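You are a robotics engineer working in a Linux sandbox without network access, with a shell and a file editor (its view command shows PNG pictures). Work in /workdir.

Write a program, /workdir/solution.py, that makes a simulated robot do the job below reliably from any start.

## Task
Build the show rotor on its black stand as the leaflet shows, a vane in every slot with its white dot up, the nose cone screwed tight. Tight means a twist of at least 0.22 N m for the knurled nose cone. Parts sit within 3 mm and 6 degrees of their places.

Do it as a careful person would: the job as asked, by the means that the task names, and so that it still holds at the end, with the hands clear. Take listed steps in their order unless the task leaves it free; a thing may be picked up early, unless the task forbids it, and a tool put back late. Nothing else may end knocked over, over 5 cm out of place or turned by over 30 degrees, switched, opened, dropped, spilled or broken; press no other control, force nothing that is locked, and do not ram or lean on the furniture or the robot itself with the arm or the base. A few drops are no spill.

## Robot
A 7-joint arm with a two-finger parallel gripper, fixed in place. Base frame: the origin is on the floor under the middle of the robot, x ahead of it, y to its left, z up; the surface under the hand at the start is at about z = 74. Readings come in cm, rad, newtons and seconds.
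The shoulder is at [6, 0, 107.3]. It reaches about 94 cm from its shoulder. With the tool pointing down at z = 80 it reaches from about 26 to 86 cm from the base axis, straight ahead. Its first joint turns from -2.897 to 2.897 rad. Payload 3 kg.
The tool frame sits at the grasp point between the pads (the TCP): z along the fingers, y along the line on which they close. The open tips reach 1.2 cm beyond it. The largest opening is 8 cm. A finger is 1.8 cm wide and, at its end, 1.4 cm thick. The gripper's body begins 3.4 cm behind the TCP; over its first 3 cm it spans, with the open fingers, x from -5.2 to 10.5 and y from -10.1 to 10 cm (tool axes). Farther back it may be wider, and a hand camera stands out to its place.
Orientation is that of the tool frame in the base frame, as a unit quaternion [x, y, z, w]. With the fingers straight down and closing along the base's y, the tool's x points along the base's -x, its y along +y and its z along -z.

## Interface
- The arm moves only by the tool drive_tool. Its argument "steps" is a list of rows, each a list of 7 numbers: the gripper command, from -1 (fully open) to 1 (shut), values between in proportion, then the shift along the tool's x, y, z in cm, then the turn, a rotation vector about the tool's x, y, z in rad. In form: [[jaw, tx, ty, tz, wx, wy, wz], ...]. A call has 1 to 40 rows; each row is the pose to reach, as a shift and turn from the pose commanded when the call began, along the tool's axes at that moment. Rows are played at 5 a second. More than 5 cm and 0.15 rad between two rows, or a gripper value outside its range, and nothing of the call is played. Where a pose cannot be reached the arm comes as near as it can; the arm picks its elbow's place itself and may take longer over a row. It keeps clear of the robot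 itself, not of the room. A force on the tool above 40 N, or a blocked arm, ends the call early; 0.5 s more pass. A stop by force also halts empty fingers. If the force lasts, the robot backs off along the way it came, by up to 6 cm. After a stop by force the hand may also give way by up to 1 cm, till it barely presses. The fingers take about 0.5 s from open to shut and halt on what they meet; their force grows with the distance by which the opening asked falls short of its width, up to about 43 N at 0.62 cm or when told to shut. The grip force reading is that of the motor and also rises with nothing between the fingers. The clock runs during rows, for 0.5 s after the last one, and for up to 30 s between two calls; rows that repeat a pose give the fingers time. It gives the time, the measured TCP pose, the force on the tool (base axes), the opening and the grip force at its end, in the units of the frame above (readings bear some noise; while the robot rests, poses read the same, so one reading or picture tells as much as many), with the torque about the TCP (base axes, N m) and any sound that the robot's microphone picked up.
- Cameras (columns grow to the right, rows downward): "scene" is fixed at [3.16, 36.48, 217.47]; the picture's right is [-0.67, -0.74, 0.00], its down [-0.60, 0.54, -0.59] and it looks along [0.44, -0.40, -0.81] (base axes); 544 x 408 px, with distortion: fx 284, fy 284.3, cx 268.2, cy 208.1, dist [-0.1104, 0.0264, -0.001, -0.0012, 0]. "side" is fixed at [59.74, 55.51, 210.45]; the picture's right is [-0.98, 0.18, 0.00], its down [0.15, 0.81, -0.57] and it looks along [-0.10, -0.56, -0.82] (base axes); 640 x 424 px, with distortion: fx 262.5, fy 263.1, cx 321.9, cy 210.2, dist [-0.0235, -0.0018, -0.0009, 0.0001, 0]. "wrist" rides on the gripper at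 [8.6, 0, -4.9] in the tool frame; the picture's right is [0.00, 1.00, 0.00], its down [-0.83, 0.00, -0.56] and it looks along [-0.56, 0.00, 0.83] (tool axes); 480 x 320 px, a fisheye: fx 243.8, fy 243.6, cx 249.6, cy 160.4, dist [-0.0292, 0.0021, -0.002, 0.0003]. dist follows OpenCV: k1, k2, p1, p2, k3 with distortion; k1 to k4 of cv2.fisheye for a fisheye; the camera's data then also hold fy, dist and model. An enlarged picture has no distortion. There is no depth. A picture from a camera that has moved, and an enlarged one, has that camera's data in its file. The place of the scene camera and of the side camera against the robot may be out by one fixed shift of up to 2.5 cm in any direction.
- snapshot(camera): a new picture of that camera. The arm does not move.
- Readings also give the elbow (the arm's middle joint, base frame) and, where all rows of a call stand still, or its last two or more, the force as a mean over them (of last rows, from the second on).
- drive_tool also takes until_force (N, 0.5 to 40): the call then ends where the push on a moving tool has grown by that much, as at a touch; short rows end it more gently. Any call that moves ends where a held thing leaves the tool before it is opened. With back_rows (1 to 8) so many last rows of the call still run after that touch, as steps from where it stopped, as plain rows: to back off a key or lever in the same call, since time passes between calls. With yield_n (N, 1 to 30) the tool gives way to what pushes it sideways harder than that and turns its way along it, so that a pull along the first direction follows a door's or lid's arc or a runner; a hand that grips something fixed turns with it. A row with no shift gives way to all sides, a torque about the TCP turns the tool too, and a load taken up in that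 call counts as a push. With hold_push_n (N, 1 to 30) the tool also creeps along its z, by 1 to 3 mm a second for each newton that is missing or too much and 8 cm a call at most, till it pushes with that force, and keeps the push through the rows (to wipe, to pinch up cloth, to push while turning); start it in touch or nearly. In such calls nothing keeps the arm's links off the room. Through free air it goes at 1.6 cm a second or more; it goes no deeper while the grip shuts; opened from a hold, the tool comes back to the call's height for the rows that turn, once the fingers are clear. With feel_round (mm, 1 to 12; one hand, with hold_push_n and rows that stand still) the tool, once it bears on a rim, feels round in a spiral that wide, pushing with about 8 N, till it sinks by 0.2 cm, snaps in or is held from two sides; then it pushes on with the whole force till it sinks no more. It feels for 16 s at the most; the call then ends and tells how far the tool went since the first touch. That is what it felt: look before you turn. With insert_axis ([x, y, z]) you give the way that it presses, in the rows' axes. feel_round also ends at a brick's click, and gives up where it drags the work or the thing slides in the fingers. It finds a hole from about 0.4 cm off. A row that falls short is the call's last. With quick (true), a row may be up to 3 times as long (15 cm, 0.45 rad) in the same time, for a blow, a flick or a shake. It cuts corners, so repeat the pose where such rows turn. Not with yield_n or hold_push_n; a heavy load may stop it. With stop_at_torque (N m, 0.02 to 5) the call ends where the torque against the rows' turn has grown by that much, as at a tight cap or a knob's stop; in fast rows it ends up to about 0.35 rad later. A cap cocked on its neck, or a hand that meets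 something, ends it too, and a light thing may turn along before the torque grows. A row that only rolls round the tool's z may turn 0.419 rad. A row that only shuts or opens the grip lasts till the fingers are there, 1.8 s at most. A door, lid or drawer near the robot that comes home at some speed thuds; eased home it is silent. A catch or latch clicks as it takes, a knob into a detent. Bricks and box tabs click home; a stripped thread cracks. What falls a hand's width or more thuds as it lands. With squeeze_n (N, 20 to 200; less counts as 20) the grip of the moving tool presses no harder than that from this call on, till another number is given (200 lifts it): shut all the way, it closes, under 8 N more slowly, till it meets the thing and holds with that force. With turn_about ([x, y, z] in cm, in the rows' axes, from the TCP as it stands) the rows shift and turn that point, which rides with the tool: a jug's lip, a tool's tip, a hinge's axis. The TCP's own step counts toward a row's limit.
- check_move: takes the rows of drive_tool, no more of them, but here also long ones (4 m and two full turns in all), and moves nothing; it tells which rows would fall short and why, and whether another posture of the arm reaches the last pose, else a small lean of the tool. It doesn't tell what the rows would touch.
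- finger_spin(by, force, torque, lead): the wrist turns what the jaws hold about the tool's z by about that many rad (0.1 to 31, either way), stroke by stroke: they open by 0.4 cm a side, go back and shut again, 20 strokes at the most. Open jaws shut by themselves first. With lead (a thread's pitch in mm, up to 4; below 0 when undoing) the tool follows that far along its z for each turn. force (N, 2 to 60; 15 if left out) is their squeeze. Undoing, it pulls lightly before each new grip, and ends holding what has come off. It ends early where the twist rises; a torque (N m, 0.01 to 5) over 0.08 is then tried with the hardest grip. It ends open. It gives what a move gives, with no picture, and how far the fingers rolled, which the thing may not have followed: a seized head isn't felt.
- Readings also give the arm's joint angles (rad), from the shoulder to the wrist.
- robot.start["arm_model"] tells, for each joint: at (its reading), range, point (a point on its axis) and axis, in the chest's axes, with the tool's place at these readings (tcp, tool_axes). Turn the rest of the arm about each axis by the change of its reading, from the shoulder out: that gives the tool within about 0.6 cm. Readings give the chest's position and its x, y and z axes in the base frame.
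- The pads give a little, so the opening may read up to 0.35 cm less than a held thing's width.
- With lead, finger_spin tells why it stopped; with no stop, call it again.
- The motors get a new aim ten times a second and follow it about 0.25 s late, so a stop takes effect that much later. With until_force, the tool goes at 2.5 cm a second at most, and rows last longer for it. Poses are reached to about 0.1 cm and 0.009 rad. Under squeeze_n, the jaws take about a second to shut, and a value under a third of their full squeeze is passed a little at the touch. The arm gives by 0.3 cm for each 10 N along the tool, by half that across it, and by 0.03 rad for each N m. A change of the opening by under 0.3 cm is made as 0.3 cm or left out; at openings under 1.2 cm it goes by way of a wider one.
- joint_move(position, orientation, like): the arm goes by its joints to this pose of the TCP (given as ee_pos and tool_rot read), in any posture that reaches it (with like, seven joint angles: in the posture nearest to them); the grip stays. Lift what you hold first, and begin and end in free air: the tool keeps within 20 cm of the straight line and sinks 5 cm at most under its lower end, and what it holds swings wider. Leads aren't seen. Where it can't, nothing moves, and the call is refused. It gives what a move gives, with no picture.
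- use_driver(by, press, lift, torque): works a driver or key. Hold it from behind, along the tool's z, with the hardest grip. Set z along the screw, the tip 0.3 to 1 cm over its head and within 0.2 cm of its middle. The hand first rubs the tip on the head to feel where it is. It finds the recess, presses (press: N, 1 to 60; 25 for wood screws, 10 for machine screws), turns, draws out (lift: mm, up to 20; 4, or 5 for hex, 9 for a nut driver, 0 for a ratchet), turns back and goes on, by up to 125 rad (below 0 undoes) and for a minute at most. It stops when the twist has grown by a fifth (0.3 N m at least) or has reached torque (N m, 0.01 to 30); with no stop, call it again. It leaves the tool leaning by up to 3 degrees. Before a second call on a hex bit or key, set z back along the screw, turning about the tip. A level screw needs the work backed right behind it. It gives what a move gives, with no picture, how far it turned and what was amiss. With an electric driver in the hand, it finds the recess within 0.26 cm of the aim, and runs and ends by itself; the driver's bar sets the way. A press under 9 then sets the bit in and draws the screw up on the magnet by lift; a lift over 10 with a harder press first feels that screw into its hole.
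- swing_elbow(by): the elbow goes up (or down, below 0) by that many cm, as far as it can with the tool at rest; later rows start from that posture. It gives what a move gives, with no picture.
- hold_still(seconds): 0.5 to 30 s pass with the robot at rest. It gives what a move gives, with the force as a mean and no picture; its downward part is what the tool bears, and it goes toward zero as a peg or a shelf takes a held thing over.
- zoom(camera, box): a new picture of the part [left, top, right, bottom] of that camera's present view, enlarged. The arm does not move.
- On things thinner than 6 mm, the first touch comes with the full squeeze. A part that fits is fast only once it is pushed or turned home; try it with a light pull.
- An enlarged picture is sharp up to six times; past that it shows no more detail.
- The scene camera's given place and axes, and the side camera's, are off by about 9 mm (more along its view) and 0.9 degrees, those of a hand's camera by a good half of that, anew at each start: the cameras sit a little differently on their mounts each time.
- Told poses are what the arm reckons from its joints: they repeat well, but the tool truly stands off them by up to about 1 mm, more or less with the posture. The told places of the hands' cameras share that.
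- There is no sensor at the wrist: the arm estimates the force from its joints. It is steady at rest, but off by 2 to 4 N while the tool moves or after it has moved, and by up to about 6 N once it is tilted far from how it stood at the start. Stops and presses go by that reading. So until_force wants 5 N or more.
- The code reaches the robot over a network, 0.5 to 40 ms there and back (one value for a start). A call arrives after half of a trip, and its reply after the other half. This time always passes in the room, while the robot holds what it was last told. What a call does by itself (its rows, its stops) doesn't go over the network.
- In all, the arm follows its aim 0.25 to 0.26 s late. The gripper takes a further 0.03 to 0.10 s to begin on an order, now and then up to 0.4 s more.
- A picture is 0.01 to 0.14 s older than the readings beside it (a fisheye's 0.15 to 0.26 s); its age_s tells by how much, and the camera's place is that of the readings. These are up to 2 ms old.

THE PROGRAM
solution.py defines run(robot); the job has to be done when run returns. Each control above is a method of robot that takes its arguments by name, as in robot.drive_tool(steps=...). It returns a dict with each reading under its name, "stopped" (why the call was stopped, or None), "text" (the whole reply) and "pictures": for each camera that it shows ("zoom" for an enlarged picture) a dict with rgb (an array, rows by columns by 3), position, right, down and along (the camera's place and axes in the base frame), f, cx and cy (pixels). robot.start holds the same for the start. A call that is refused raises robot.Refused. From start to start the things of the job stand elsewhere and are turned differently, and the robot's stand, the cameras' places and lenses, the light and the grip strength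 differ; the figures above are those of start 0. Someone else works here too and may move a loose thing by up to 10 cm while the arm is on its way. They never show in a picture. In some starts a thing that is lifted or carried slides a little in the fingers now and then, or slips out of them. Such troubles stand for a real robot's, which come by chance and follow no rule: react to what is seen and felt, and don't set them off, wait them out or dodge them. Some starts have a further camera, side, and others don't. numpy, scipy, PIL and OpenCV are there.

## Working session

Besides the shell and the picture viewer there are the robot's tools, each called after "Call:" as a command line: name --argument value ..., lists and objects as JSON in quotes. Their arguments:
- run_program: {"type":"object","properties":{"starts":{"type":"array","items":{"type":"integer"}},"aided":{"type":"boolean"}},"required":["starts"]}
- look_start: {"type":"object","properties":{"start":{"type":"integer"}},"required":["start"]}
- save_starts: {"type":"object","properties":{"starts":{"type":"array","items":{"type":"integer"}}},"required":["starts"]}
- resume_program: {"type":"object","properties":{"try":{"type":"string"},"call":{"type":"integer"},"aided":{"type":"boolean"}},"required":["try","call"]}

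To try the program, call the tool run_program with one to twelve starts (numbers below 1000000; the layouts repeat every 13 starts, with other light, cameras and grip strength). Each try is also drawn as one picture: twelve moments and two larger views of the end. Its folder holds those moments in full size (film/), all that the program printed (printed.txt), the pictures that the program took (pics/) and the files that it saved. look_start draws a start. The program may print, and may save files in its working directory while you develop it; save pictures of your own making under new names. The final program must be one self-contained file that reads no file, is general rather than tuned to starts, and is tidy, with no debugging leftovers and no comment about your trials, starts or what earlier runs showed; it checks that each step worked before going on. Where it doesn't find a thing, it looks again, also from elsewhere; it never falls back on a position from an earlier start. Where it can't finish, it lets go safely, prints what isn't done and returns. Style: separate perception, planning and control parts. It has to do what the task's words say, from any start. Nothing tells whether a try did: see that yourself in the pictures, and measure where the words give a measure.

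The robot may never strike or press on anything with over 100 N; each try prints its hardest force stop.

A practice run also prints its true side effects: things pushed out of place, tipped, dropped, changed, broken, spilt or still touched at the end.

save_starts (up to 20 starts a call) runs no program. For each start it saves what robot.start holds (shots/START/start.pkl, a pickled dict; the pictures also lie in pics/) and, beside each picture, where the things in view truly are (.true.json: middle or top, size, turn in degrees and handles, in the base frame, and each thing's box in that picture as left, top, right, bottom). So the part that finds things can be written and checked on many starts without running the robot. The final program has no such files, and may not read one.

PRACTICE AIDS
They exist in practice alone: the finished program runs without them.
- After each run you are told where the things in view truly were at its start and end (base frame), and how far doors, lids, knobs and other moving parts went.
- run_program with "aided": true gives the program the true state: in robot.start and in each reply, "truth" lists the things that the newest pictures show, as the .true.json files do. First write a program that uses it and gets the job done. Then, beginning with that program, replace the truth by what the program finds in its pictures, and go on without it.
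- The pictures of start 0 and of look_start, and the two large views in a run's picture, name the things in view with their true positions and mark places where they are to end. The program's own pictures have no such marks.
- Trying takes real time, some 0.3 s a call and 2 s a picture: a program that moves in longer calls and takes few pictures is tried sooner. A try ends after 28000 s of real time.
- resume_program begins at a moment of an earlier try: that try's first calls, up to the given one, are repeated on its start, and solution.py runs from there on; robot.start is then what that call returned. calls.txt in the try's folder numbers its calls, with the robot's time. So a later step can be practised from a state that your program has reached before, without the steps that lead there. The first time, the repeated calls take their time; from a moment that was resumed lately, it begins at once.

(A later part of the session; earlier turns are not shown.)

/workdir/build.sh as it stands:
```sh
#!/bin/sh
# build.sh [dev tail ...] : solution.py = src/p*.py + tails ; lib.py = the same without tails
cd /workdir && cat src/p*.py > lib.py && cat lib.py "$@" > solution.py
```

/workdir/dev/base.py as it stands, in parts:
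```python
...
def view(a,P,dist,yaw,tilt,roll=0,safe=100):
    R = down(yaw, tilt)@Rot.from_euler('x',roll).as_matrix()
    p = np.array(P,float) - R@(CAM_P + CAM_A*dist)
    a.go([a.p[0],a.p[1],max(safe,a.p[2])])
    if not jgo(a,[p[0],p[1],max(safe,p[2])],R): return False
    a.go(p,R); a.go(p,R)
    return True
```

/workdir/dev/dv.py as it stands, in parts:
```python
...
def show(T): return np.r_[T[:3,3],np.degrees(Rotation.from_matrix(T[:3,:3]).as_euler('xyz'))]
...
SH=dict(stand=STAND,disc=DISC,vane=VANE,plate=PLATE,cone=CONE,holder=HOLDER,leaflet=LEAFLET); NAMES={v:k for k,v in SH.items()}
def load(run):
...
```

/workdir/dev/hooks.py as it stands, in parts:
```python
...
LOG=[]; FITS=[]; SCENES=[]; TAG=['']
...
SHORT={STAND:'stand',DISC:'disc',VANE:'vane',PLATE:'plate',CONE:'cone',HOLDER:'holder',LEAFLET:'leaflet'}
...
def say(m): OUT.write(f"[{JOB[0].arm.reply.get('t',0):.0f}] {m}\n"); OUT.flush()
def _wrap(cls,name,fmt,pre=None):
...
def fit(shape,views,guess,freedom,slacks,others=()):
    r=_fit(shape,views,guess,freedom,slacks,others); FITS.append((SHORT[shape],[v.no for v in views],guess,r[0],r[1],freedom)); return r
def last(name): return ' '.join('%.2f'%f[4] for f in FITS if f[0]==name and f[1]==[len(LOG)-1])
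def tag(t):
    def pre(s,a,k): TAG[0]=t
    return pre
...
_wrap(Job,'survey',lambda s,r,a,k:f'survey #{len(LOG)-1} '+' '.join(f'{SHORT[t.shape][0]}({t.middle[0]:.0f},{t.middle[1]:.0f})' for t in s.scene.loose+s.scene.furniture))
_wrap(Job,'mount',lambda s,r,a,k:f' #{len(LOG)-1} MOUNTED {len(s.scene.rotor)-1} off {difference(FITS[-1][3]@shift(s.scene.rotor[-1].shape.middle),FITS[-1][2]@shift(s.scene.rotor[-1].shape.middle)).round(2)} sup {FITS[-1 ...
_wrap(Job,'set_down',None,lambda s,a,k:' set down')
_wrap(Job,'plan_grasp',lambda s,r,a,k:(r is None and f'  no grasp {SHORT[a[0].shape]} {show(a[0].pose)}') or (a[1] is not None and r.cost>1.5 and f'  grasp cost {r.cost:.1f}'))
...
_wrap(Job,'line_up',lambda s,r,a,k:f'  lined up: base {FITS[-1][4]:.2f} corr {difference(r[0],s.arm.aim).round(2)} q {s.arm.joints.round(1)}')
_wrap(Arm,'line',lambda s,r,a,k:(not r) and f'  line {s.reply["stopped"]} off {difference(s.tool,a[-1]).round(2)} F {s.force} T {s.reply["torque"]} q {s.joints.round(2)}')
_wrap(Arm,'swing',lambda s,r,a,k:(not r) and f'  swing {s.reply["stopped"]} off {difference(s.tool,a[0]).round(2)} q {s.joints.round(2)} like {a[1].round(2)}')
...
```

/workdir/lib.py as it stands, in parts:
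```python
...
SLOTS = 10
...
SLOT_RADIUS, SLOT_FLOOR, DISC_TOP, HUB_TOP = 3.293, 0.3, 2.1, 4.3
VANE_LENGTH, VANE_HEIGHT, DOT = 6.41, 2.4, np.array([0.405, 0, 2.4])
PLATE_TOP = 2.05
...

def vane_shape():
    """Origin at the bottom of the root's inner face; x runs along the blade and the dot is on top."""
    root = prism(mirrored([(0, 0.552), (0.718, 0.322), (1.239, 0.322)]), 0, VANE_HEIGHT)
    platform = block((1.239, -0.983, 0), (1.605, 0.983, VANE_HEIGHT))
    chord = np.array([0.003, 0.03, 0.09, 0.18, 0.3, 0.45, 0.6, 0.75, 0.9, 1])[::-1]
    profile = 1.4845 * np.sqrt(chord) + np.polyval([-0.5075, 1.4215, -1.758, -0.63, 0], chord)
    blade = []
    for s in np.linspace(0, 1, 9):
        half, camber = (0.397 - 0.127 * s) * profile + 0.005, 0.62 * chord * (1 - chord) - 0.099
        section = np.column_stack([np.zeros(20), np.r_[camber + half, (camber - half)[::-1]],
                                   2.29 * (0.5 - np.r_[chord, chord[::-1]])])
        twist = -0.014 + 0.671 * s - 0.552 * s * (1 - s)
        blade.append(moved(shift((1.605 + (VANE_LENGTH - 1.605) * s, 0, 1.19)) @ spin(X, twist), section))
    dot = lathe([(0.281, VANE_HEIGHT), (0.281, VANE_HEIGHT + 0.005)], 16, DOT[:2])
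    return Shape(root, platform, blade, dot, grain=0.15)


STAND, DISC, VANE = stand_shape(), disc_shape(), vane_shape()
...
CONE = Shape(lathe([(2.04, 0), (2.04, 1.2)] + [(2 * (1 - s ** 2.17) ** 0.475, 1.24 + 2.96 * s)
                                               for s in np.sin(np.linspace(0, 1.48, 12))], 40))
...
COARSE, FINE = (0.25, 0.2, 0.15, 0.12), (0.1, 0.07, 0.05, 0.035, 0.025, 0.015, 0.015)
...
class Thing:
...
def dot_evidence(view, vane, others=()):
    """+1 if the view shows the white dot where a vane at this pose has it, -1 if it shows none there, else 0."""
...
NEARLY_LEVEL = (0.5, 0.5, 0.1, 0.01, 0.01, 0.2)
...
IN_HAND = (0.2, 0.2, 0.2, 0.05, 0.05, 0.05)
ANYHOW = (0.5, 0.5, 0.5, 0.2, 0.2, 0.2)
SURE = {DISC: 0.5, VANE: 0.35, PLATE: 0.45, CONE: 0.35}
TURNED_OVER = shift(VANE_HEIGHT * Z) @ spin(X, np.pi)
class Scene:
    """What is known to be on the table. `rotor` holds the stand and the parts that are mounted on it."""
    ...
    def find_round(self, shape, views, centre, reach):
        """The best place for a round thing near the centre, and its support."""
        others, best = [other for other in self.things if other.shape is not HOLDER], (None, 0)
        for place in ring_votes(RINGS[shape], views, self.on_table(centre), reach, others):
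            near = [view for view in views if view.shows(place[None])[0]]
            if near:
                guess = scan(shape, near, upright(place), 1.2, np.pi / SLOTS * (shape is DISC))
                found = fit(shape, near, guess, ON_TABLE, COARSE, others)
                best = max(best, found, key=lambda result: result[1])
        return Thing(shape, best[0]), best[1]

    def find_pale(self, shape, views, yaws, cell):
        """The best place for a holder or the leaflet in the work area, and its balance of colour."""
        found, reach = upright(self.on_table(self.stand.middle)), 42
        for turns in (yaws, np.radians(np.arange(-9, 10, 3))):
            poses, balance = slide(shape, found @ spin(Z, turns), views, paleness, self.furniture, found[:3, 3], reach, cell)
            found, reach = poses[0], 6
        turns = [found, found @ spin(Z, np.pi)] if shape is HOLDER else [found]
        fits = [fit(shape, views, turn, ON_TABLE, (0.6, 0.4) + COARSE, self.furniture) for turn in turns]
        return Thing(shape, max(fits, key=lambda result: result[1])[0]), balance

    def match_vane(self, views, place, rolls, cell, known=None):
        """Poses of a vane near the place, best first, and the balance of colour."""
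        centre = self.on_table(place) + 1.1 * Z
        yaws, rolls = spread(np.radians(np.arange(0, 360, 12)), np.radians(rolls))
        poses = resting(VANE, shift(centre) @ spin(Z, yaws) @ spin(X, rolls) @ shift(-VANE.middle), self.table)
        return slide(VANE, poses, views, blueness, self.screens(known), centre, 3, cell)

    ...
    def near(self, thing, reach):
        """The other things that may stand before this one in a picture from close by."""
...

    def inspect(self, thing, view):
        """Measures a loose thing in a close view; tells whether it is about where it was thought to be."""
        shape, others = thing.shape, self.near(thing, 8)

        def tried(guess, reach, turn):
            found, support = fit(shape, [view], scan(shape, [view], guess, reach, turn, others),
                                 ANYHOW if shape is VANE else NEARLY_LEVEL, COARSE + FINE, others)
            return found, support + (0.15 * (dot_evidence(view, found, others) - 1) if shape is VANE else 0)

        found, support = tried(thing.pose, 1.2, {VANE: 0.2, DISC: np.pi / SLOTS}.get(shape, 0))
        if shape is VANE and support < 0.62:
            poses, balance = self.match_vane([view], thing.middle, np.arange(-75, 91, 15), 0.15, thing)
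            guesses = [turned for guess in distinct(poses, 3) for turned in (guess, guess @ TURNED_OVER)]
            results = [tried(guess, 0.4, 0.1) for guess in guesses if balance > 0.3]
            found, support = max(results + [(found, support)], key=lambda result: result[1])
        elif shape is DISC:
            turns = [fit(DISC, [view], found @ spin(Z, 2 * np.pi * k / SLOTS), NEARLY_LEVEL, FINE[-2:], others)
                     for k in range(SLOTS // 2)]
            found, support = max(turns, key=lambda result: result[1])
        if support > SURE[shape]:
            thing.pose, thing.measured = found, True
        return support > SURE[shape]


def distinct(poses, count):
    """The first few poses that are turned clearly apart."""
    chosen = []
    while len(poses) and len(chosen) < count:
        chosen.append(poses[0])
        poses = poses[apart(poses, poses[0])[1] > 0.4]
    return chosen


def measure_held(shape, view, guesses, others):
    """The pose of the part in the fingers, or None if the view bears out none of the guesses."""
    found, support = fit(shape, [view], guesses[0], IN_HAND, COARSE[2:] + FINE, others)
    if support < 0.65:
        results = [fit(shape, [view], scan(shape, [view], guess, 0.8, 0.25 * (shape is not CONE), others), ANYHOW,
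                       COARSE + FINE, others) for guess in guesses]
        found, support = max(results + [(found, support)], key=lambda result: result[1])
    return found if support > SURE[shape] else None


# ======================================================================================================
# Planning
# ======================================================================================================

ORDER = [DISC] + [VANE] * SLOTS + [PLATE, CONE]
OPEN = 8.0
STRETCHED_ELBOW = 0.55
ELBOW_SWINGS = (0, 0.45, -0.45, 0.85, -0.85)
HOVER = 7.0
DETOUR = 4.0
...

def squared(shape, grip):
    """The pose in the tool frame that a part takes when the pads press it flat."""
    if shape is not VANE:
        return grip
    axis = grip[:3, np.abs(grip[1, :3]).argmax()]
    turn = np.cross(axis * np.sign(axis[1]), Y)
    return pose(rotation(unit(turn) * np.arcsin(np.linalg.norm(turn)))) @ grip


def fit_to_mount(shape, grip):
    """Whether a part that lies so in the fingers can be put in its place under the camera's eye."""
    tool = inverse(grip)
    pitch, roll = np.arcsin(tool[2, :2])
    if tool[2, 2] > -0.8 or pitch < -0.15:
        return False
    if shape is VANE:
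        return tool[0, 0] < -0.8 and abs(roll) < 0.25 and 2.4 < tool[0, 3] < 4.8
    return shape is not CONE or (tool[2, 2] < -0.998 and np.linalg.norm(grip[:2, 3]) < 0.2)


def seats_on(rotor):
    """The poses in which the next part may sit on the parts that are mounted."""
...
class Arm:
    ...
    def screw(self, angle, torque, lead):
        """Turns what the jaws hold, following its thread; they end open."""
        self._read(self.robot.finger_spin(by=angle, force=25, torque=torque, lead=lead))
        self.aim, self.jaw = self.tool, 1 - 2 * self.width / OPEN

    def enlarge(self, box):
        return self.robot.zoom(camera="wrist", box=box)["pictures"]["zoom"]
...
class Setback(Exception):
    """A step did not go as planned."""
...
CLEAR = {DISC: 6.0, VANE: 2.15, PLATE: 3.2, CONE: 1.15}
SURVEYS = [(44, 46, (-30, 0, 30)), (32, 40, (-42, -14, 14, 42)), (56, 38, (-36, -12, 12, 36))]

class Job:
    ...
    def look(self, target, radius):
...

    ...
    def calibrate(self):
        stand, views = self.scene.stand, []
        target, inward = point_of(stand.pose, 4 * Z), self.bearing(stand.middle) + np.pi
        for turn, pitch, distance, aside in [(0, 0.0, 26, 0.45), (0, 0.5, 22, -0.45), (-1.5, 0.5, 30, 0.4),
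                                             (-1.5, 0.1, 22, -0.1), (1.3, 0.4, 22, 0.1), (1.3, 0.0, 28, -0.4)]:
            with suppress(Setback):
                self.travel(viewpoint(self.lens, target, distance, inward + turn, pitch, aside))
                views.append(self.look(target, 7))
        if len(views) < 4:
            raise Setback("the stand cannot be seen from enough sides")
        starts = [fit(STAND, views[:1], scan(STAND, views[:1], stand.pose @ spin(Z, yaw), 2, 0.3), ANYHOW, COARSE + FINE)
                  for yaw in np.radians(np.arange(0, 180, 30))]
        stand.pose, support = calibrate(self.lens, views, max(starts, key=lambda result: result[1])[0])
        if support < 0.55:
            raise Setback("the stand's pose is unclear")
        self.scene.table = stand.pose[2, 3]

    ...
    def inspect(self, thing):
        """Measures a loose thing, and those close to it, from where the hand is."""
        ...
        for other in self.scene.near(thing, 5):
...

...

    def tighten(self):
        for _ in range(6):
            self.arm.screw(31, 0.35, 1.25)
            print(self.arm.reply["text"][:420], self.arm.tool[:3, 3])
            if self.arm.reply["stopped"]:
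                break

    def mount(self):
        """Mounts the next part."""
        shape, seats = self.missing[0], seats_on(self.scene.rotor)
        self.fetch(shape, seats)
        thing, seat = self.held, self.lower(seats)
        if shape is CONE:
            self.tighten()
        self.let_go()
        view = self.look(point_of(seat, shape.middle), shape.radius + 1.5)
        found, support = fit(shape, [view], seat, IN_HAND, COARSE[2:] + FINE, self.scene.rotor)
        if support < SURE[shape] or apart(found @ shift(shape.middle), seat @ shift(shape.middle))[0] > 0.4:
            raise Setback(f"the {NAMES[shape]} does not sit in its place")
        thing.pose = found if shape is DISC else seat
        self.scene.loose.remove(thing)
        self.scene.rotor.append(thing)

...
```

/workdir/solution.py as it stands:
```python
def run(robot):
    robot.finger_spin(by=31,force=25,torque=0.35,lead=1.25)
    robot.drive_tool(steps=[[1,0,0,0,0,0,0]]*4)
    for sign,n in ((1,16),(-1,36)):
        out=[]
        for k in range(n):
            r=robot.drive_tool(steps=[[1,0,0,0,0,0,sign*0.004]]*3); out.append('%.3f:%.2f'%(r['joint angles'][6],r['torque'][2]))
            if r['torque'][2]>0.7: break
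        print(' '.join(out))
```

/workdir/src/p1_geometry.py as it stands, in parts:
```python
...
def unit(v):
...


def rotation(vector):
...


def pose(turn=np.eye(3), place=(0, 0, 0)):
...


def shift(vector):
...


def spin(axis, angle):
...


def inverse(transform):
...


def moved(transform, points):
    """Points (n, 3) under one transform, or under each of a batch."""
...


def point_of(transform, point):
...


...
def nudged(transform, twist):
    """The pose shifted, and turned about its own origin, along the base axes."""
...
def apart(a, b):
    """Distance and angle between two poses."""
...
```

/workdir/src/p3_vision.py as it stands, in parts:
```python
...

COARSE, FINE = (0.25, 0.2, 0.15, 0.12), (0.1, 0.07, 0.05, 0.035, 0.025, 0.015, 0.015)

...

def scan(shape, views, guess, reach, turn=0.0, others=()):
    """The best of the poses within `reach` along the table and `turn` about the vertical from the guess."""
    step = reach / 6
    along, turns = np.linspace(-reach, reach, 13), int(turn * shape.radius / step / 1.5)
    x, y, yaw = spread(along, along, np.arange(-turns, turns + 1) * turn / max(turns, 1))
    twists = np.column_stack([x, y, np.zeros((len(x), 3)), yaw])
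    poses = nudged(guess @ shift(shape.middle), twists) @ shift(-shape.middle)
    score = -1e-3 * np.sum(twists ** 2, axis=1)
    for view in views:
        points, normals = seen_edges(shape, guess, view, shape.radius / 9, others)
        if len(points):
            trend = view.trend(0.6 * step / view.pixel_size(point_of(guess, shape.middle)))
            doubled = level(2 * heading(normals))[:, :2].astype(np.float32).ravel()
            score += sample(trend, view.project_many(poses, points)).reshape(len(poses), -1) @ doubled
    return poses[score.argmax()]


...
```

View /workdir/v.png

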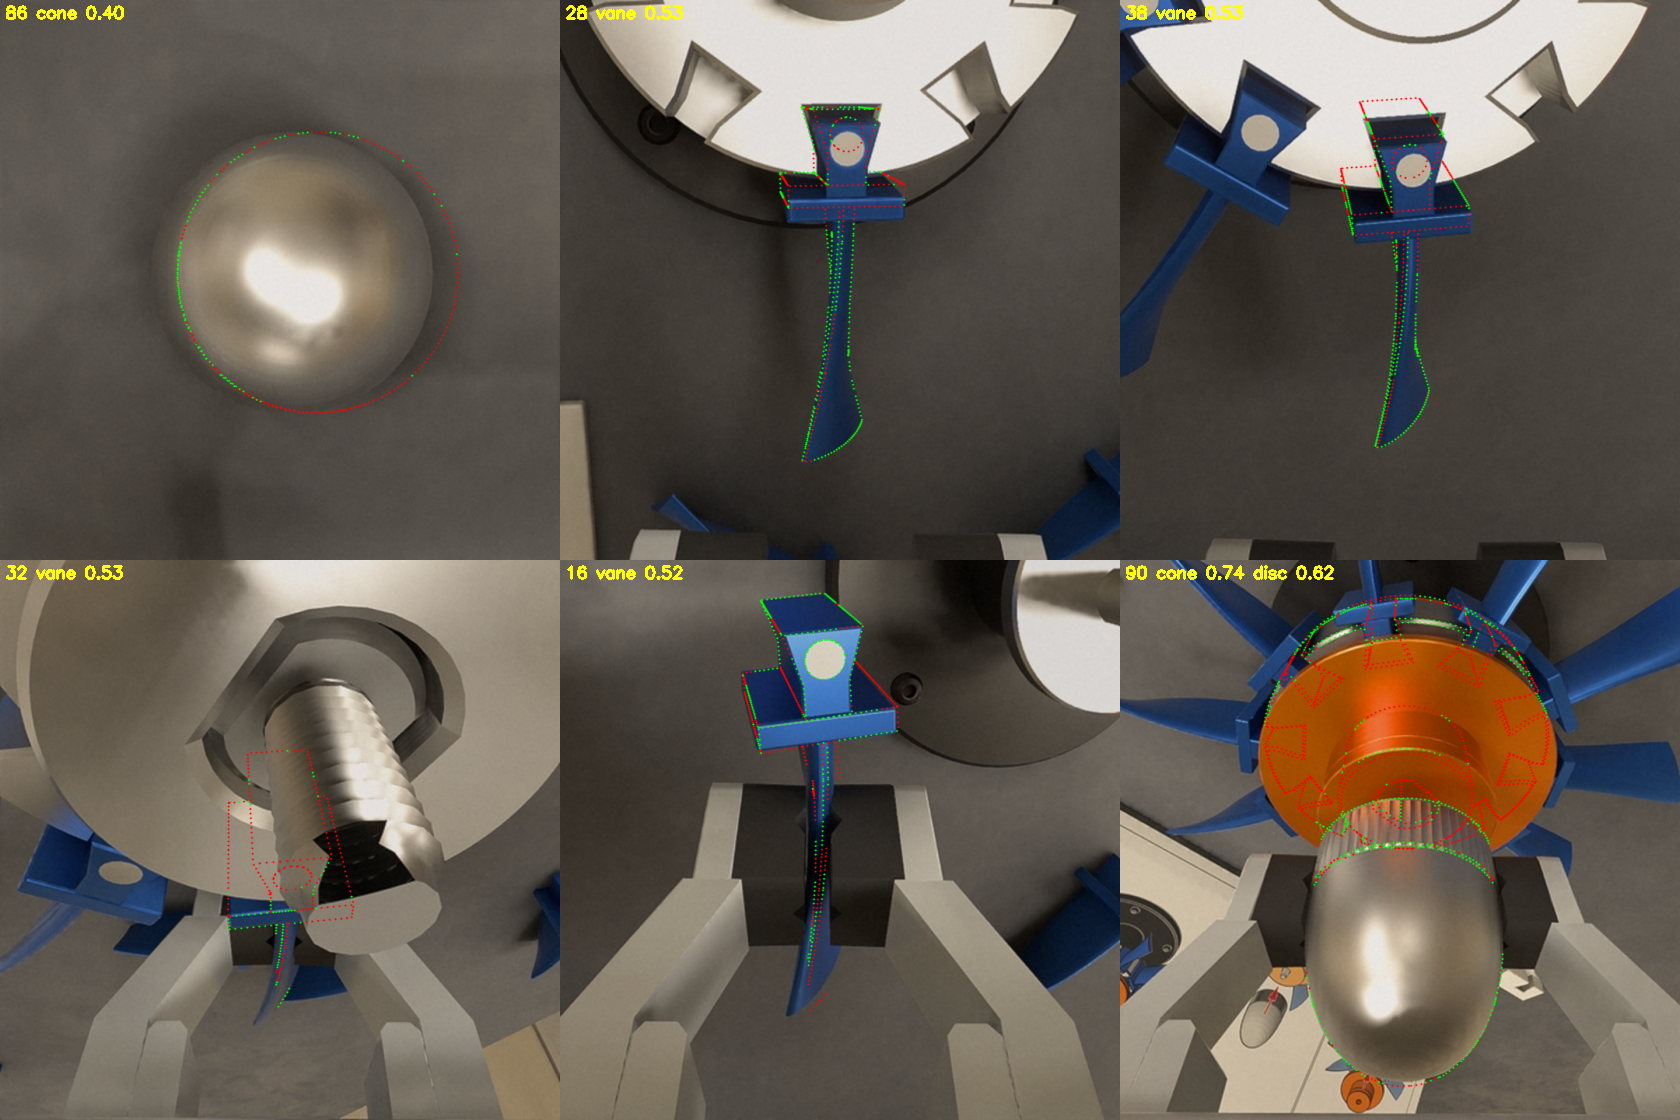

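```bash
cd /workdir && cat > dev/ed.py <<'EOF'
def sub(path,a,b):
    path='/workdir/src/'+[f for f in __import__('os').listdir('/workdir/src') if f.startswith(path)][0] if len(path)==2 else path
    s=open(path).read(); assert s.count(a)==1,(path,a,s.count(a)); open(path,'w').write(s.replace(a,b))
def cut(path,a,b,new):
    """replace from the start of a up to (not including) b; b=None: to the end"""
    path='/workdir/src/'+[f for f in __import__('os').listdir('/workdir/src') if f.startswith(path)][0] if len(path)==2 else path
    s=open(path).read(); assert s.count(a)==1,(path,a,s.count(a)); i=s.index(a); j=s.index(b,i+1) if b else len(s); open(path,'w').write(s[:i]+new+s[j:])
EOF
PYTHONPATH=dev python3 - <<'EOF'
from ed import *
sub('p2','''def vane_shape():''','''def blade_twist(x):
    share = np.clip((x - PLATFORM_END) / (VANE_LENGTH - PLATFORM_END), 0, 1)
    return -0.014 + 0.119 * share + 0.552 * share ** 2


def vane_shape():''')
sub('p2',"VANE_LENGTH, VANE_HEIGHT, DOT = 6.41, 2.4, np.array([0.405, 0, 2.4])","PLATFORM_END, VANE_LENGTH, VANE_HEIGHT, DOT = 1.605, 6.41, 2.4, np.array([0.405, 0, 2.4])")
sub('p2',"(1.605, 0.983, VANE_HEIGHT))","(PLATFORM_END, 0.983, VANE_HEIGHT))")
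sub('p2','''        twist = -0.014 + 0.671 * s - 0.552 * s * (1 - s)
        blade.append(moved(shift((1.605 + (VANE_LENGTH - 1.605) * s, 0, 1.19)) @ spin(X, twist), section))
''','''        x = PLATFORM_END + (VANE_LENGTH - PLATFORM_END) * s
        blade.append(moved(shift((x, 0, 1.19)) @ spin(X, blade_twist(x)), section))
''')
cut('p5','def squared(','def fit_to_mount','''def squared(shape, grip):
    """The pose in the tool frame that a part takes when the pads press it flat."""
    if shape is not VANE:
        return grip
    along = inverse(grip)[0, 3]
    faces = grip[:3, :3] @ rotation(X * blade_twist(along + 0.33) * (along > PLATFORM_END + 0.5))
    normal = grip[:3, 0] if abs(grip[1, 0]) > 0.7 else faces[:, 1 + np.abs(faces[1, 1:]).argmax()]
    turn = np.cross(normal * np.sign(normal[1]), Y)
    return pose(rotation(unit(turn) * np.arcsin(np.linalg.norm(turn)))) @ grip


''')
sub('p5',"abs(roll) < 0.25 and","abs(roll) < 0.3 and")
sub('p3','''def scan(''','''def refit(shape, views, found, support, freedom, others=()):
    """Shakes a poorly supported fit out of a local best."""
    shakes = np.random.default_rng(0).normal(size=(12, 6)) * np.minimum(freedom, [0.25] * 3 + [0.1] * 3)
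    for shake in shakes:
        if support > WELL_SUPPORTED:
            break
        guess = nudged(found @ shift(shape.middle), shake) @ shift(-shape.middle)
        found, support = best_of([(found, support), fit(shape, views, guess, freedom, COARSE[2:] + FINE, others)])
    return found, support


def best_of(results):
    """The best supported of some (thing, support) pairs."""
    return max(results, key=lambda result: result[1])


def scan(''')
sub('p3',"COARSE, FINE = (","WELL_SUPPORTED = 0.68\nCOARSE, FINE = (")
sub('p4',"best = max(best, found, key=lambda result: result[1])","best = best_of([best, found])")
sub('p4',"max(fits, key=lambda result: result[1])[0]","best_of(fits)[0]")
sub('p7',"max(starts, key=lambda result: result[1])[0]","best_of(starts)[0]")
cut('p4','    def inspect(','def distinct','''    def inspect(self, thing, view):
        """Measures a loose thing in a close view; tells whether it is about where it was thought to be."""
        shape, others = thing.shape, self.near(thing, 8)
        freedom = ANYHOW if shape is VANE else NEARLY_LEVEL

        def tried(guess, reach, turn):
            found, support = fit(shape, [view], scan(shape, [view], guess, reach, turn, others), freedom, COARSE + FINE, others)
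            return found, support - 0.15 * (shape is VANE and dot_evidence(view, found, others) < 0)

        found, support = tried(thing.pose, 1.2, {VANE: 0.2, DISC: np.pi / SLOTS}.get(shape, 0))
        if shape is VANE and support < WELL_SUPPORTED:
            poses, balance = self.match_vane([view], thing.middle, np.arange(-75, 91, 15), 0.15, thing)
            guesses = [turned for guess in distinct(poses, 3) for turned in (guess, guess @ TURNED_OVER)]
            found, support = best_of([tried(guess, 0.4, 0.1) for guess in guesses if balance > 0.3] + [(found, support)])
        found, support = refit(shape, [view], found, support, freedom, others)
        if shape is DISC:
            found, support = best_of([fit(DISC, [view], found @ spin(Z, 2 * np.pi * k / SLOTS), freedom, FINE[-2:], others)
                                      for k in range(SLOTS // 2)])
        if support > SURE[shape]:
            thing.pose, thing.measured = found, True
        return support > SURE[shape]


''')
cut('p4','def measure_held(',None,'''def measure_held(shape, view, guesses, others):
    """The pose of the part in the fingers, or None if the view bears out none of the guesses."""
    found, support = fit(shape, [view], guesses[0], IN_HAND, COARSE[2:] + FINE, others)
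    if support < WELL_SUPPORTED:
        scanned = [scan(shape, [view], guess, 0.8, 0.25 * (shape is not CONE), others) for guess in guesses]
        results = [fit(shape, [view], guess, ANYHOW, COARSE + FINE, others) for guess in scanned]
        found, support = refit(shape, [view], *best_of(results + [(found, support)]), ANYHOW, others)
    return found if support > SURE[shape] else None


def sits_on(seat, shape, view, others):
    """The pose of a mounted part if the view shows it on its seat, else None. A vane hangs a little."""
    guess = seat @ shift(X) @ spin(Y, 0.085 * (shape is VANE)) @ shift(-X)
    found, support = refit(shape, [view], *fit(shape, [view], guess, IN_HAND, COARSE[2:] + FINE, others), IN_HAND, others)
    distance = np.linalg.norm(point_of(found, shape.middle) - point_of(guess, shape.middle))
    return found if support > SURE[shape] and distance < 0.4 else None


''')
sub('p7','''        view = self.look(point_of(seat, shape.middle), shape.radius + 1.5)
        found, support = fit(shape, [view], seat, IN_HAND, COARSE[2:] + FINE, self.scene.rotor)
        if support < SURE[shape] or apart(found @ shift(shape.middle), seat @ shift(shape.middle))[0] > 0.4:
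''','''        found = sits_on(seat, shape, self.look(point_of(seat, shape.middle), shape.radius + 1.5), self.scene.rotor)
        if found is None:
''')
cut('p7','    def tighten(','    def mount(','''    def tighten(self):
        """Screws the cone on until the twist has reached its mark twice running."""
        stops = 0
        for _ in range(7):
            stops = stops + 1 if self.arm.screw(3 if stops else 31, TWIST, THREAD_LEAD) else 0
            if stops == 2:
                return
        raise Setback("the nose cone does not get tight")

''')
sub('p7',"SURVEYS = ","TWIST, THREAD_LEAD = 0.42, 1.25\nSURVEYS = ")
sub('p6','''following its thread; they end open."""''','''following its thread, and opens them; tells whether it got that tight."""''')
sub('p6','''1 - 2 * self.width / OPEN
''','''1 - 2 * self.width / OPEN
        return "rose to the torque" in (self.reply["stopped"] or "")
''')
sub('dev/hooks.py',"""def last(name): return ' '.join('%.2f'%f[4] for f in FITS if f[0]==name and f[1]==[len(LOG)-1])""","""def last(name):
    s=[f[4] for f in FITS if f[0]==name and f[1]==[len(LOG)-1]]
    return '' if not s else '%.2f'%s[0] if len(s)==1 else '%.2f>%.2f(%d)'%(s[0],max(s),len(s))""")
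cut('dev/hooks.py',"_wrap(Job,'mount'","_wrap(Job,'set_down'","""_so=sits_on
def sits_on(seat,shape,view,others):
    r=_so(seat,shape,view,others); say(f' #{view.no} MOUNTED {len(others)} '+(show(inverse(seat)@r) if r is not None else 'NO')+f' sup {last(SHORT[shape])}'); return r
_wrap(Arm,'screw',lambda s,r,a,k:f'  screw {s.reply["stopped"]} rolled {s.reply.get("fingers rolled")} z {s.tool[2,3]} {[k for k in s.reply if "sound" in k or "hear" in k]}')
""")
sub('dev/hooks.py','''f'  line {s.reply["stopped"]} off''','''f'  line {str(s.reply["stopped"])[:50]} off''')
sub('p7',"    def mount(self):","    def mount(self):")
EOF
./build.sh dev/hooks.py; cat > dev/t18.py <<'EOF'
from dv import *
D,L=load('011')
def scene(n):
    sc=Scene(); sc.table=D['table']
    for nm,T,k in D['scenes'][n]: (sc.rotor if k=='r' else sc.furniture if nm in('holder','leaflet') else sc.loose).append(Thing(SH[nm],T))
    return sc
sc=scene(86); th=[t for t in sc.loose if t.shape is CONE][0]; t0=time.time(); print(sc.inspect(th,L[86]),show(th.pose),time.time()-t0,fit(CONE,[L[86]],th.pose,NEARLY_LEVEL,FINE[-2:])[1])
for n in (28,33,38,80):
    sc=scene(n); seat=seats_on(sc.rotor)[0]; r=sits_on(seat,VANE,L[n],sc.rotor); print(show(inverse(seat)@r),fit(VANE,[L[n]],r,IN_HAND,FINE[-2:],sc.rotor)[1])
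EOF
python3 dev/t18.py
```

```text
True [87.573 -8.487 73.94   0.061 -1.266  1.598] 0.8967123031616211 0.6425458758988315
[ 0.008 -0.036  0.163  0.121  5.93  -0.459] 0.7139637011148401
[-0.077 -0.025  0.215  0.172  6.484  0.383] 0.7762031521635689
[-0.065  0.045  0.207  0.597  6.57   0.587] 0.7488321355815892
[0.011 0.11  0.212 1.214 5.879 1.24 ] 0.706593234249073
```

```bash
cd /workdir && sed -i 's/spin(Y, 0.085 \* (shape is VANE))/spin(Y, 0.1 * (shape is VANE))/; s/guess = seat @ shift(X) @ \(.*\) @ shift(-X)/guess = seat @ shift(1.7 * X) @ \1 @ shift(-1.7 * X)/' src/p4_finding.py && ./build.sh dev/hooks.py
```

```text
(no output)
```

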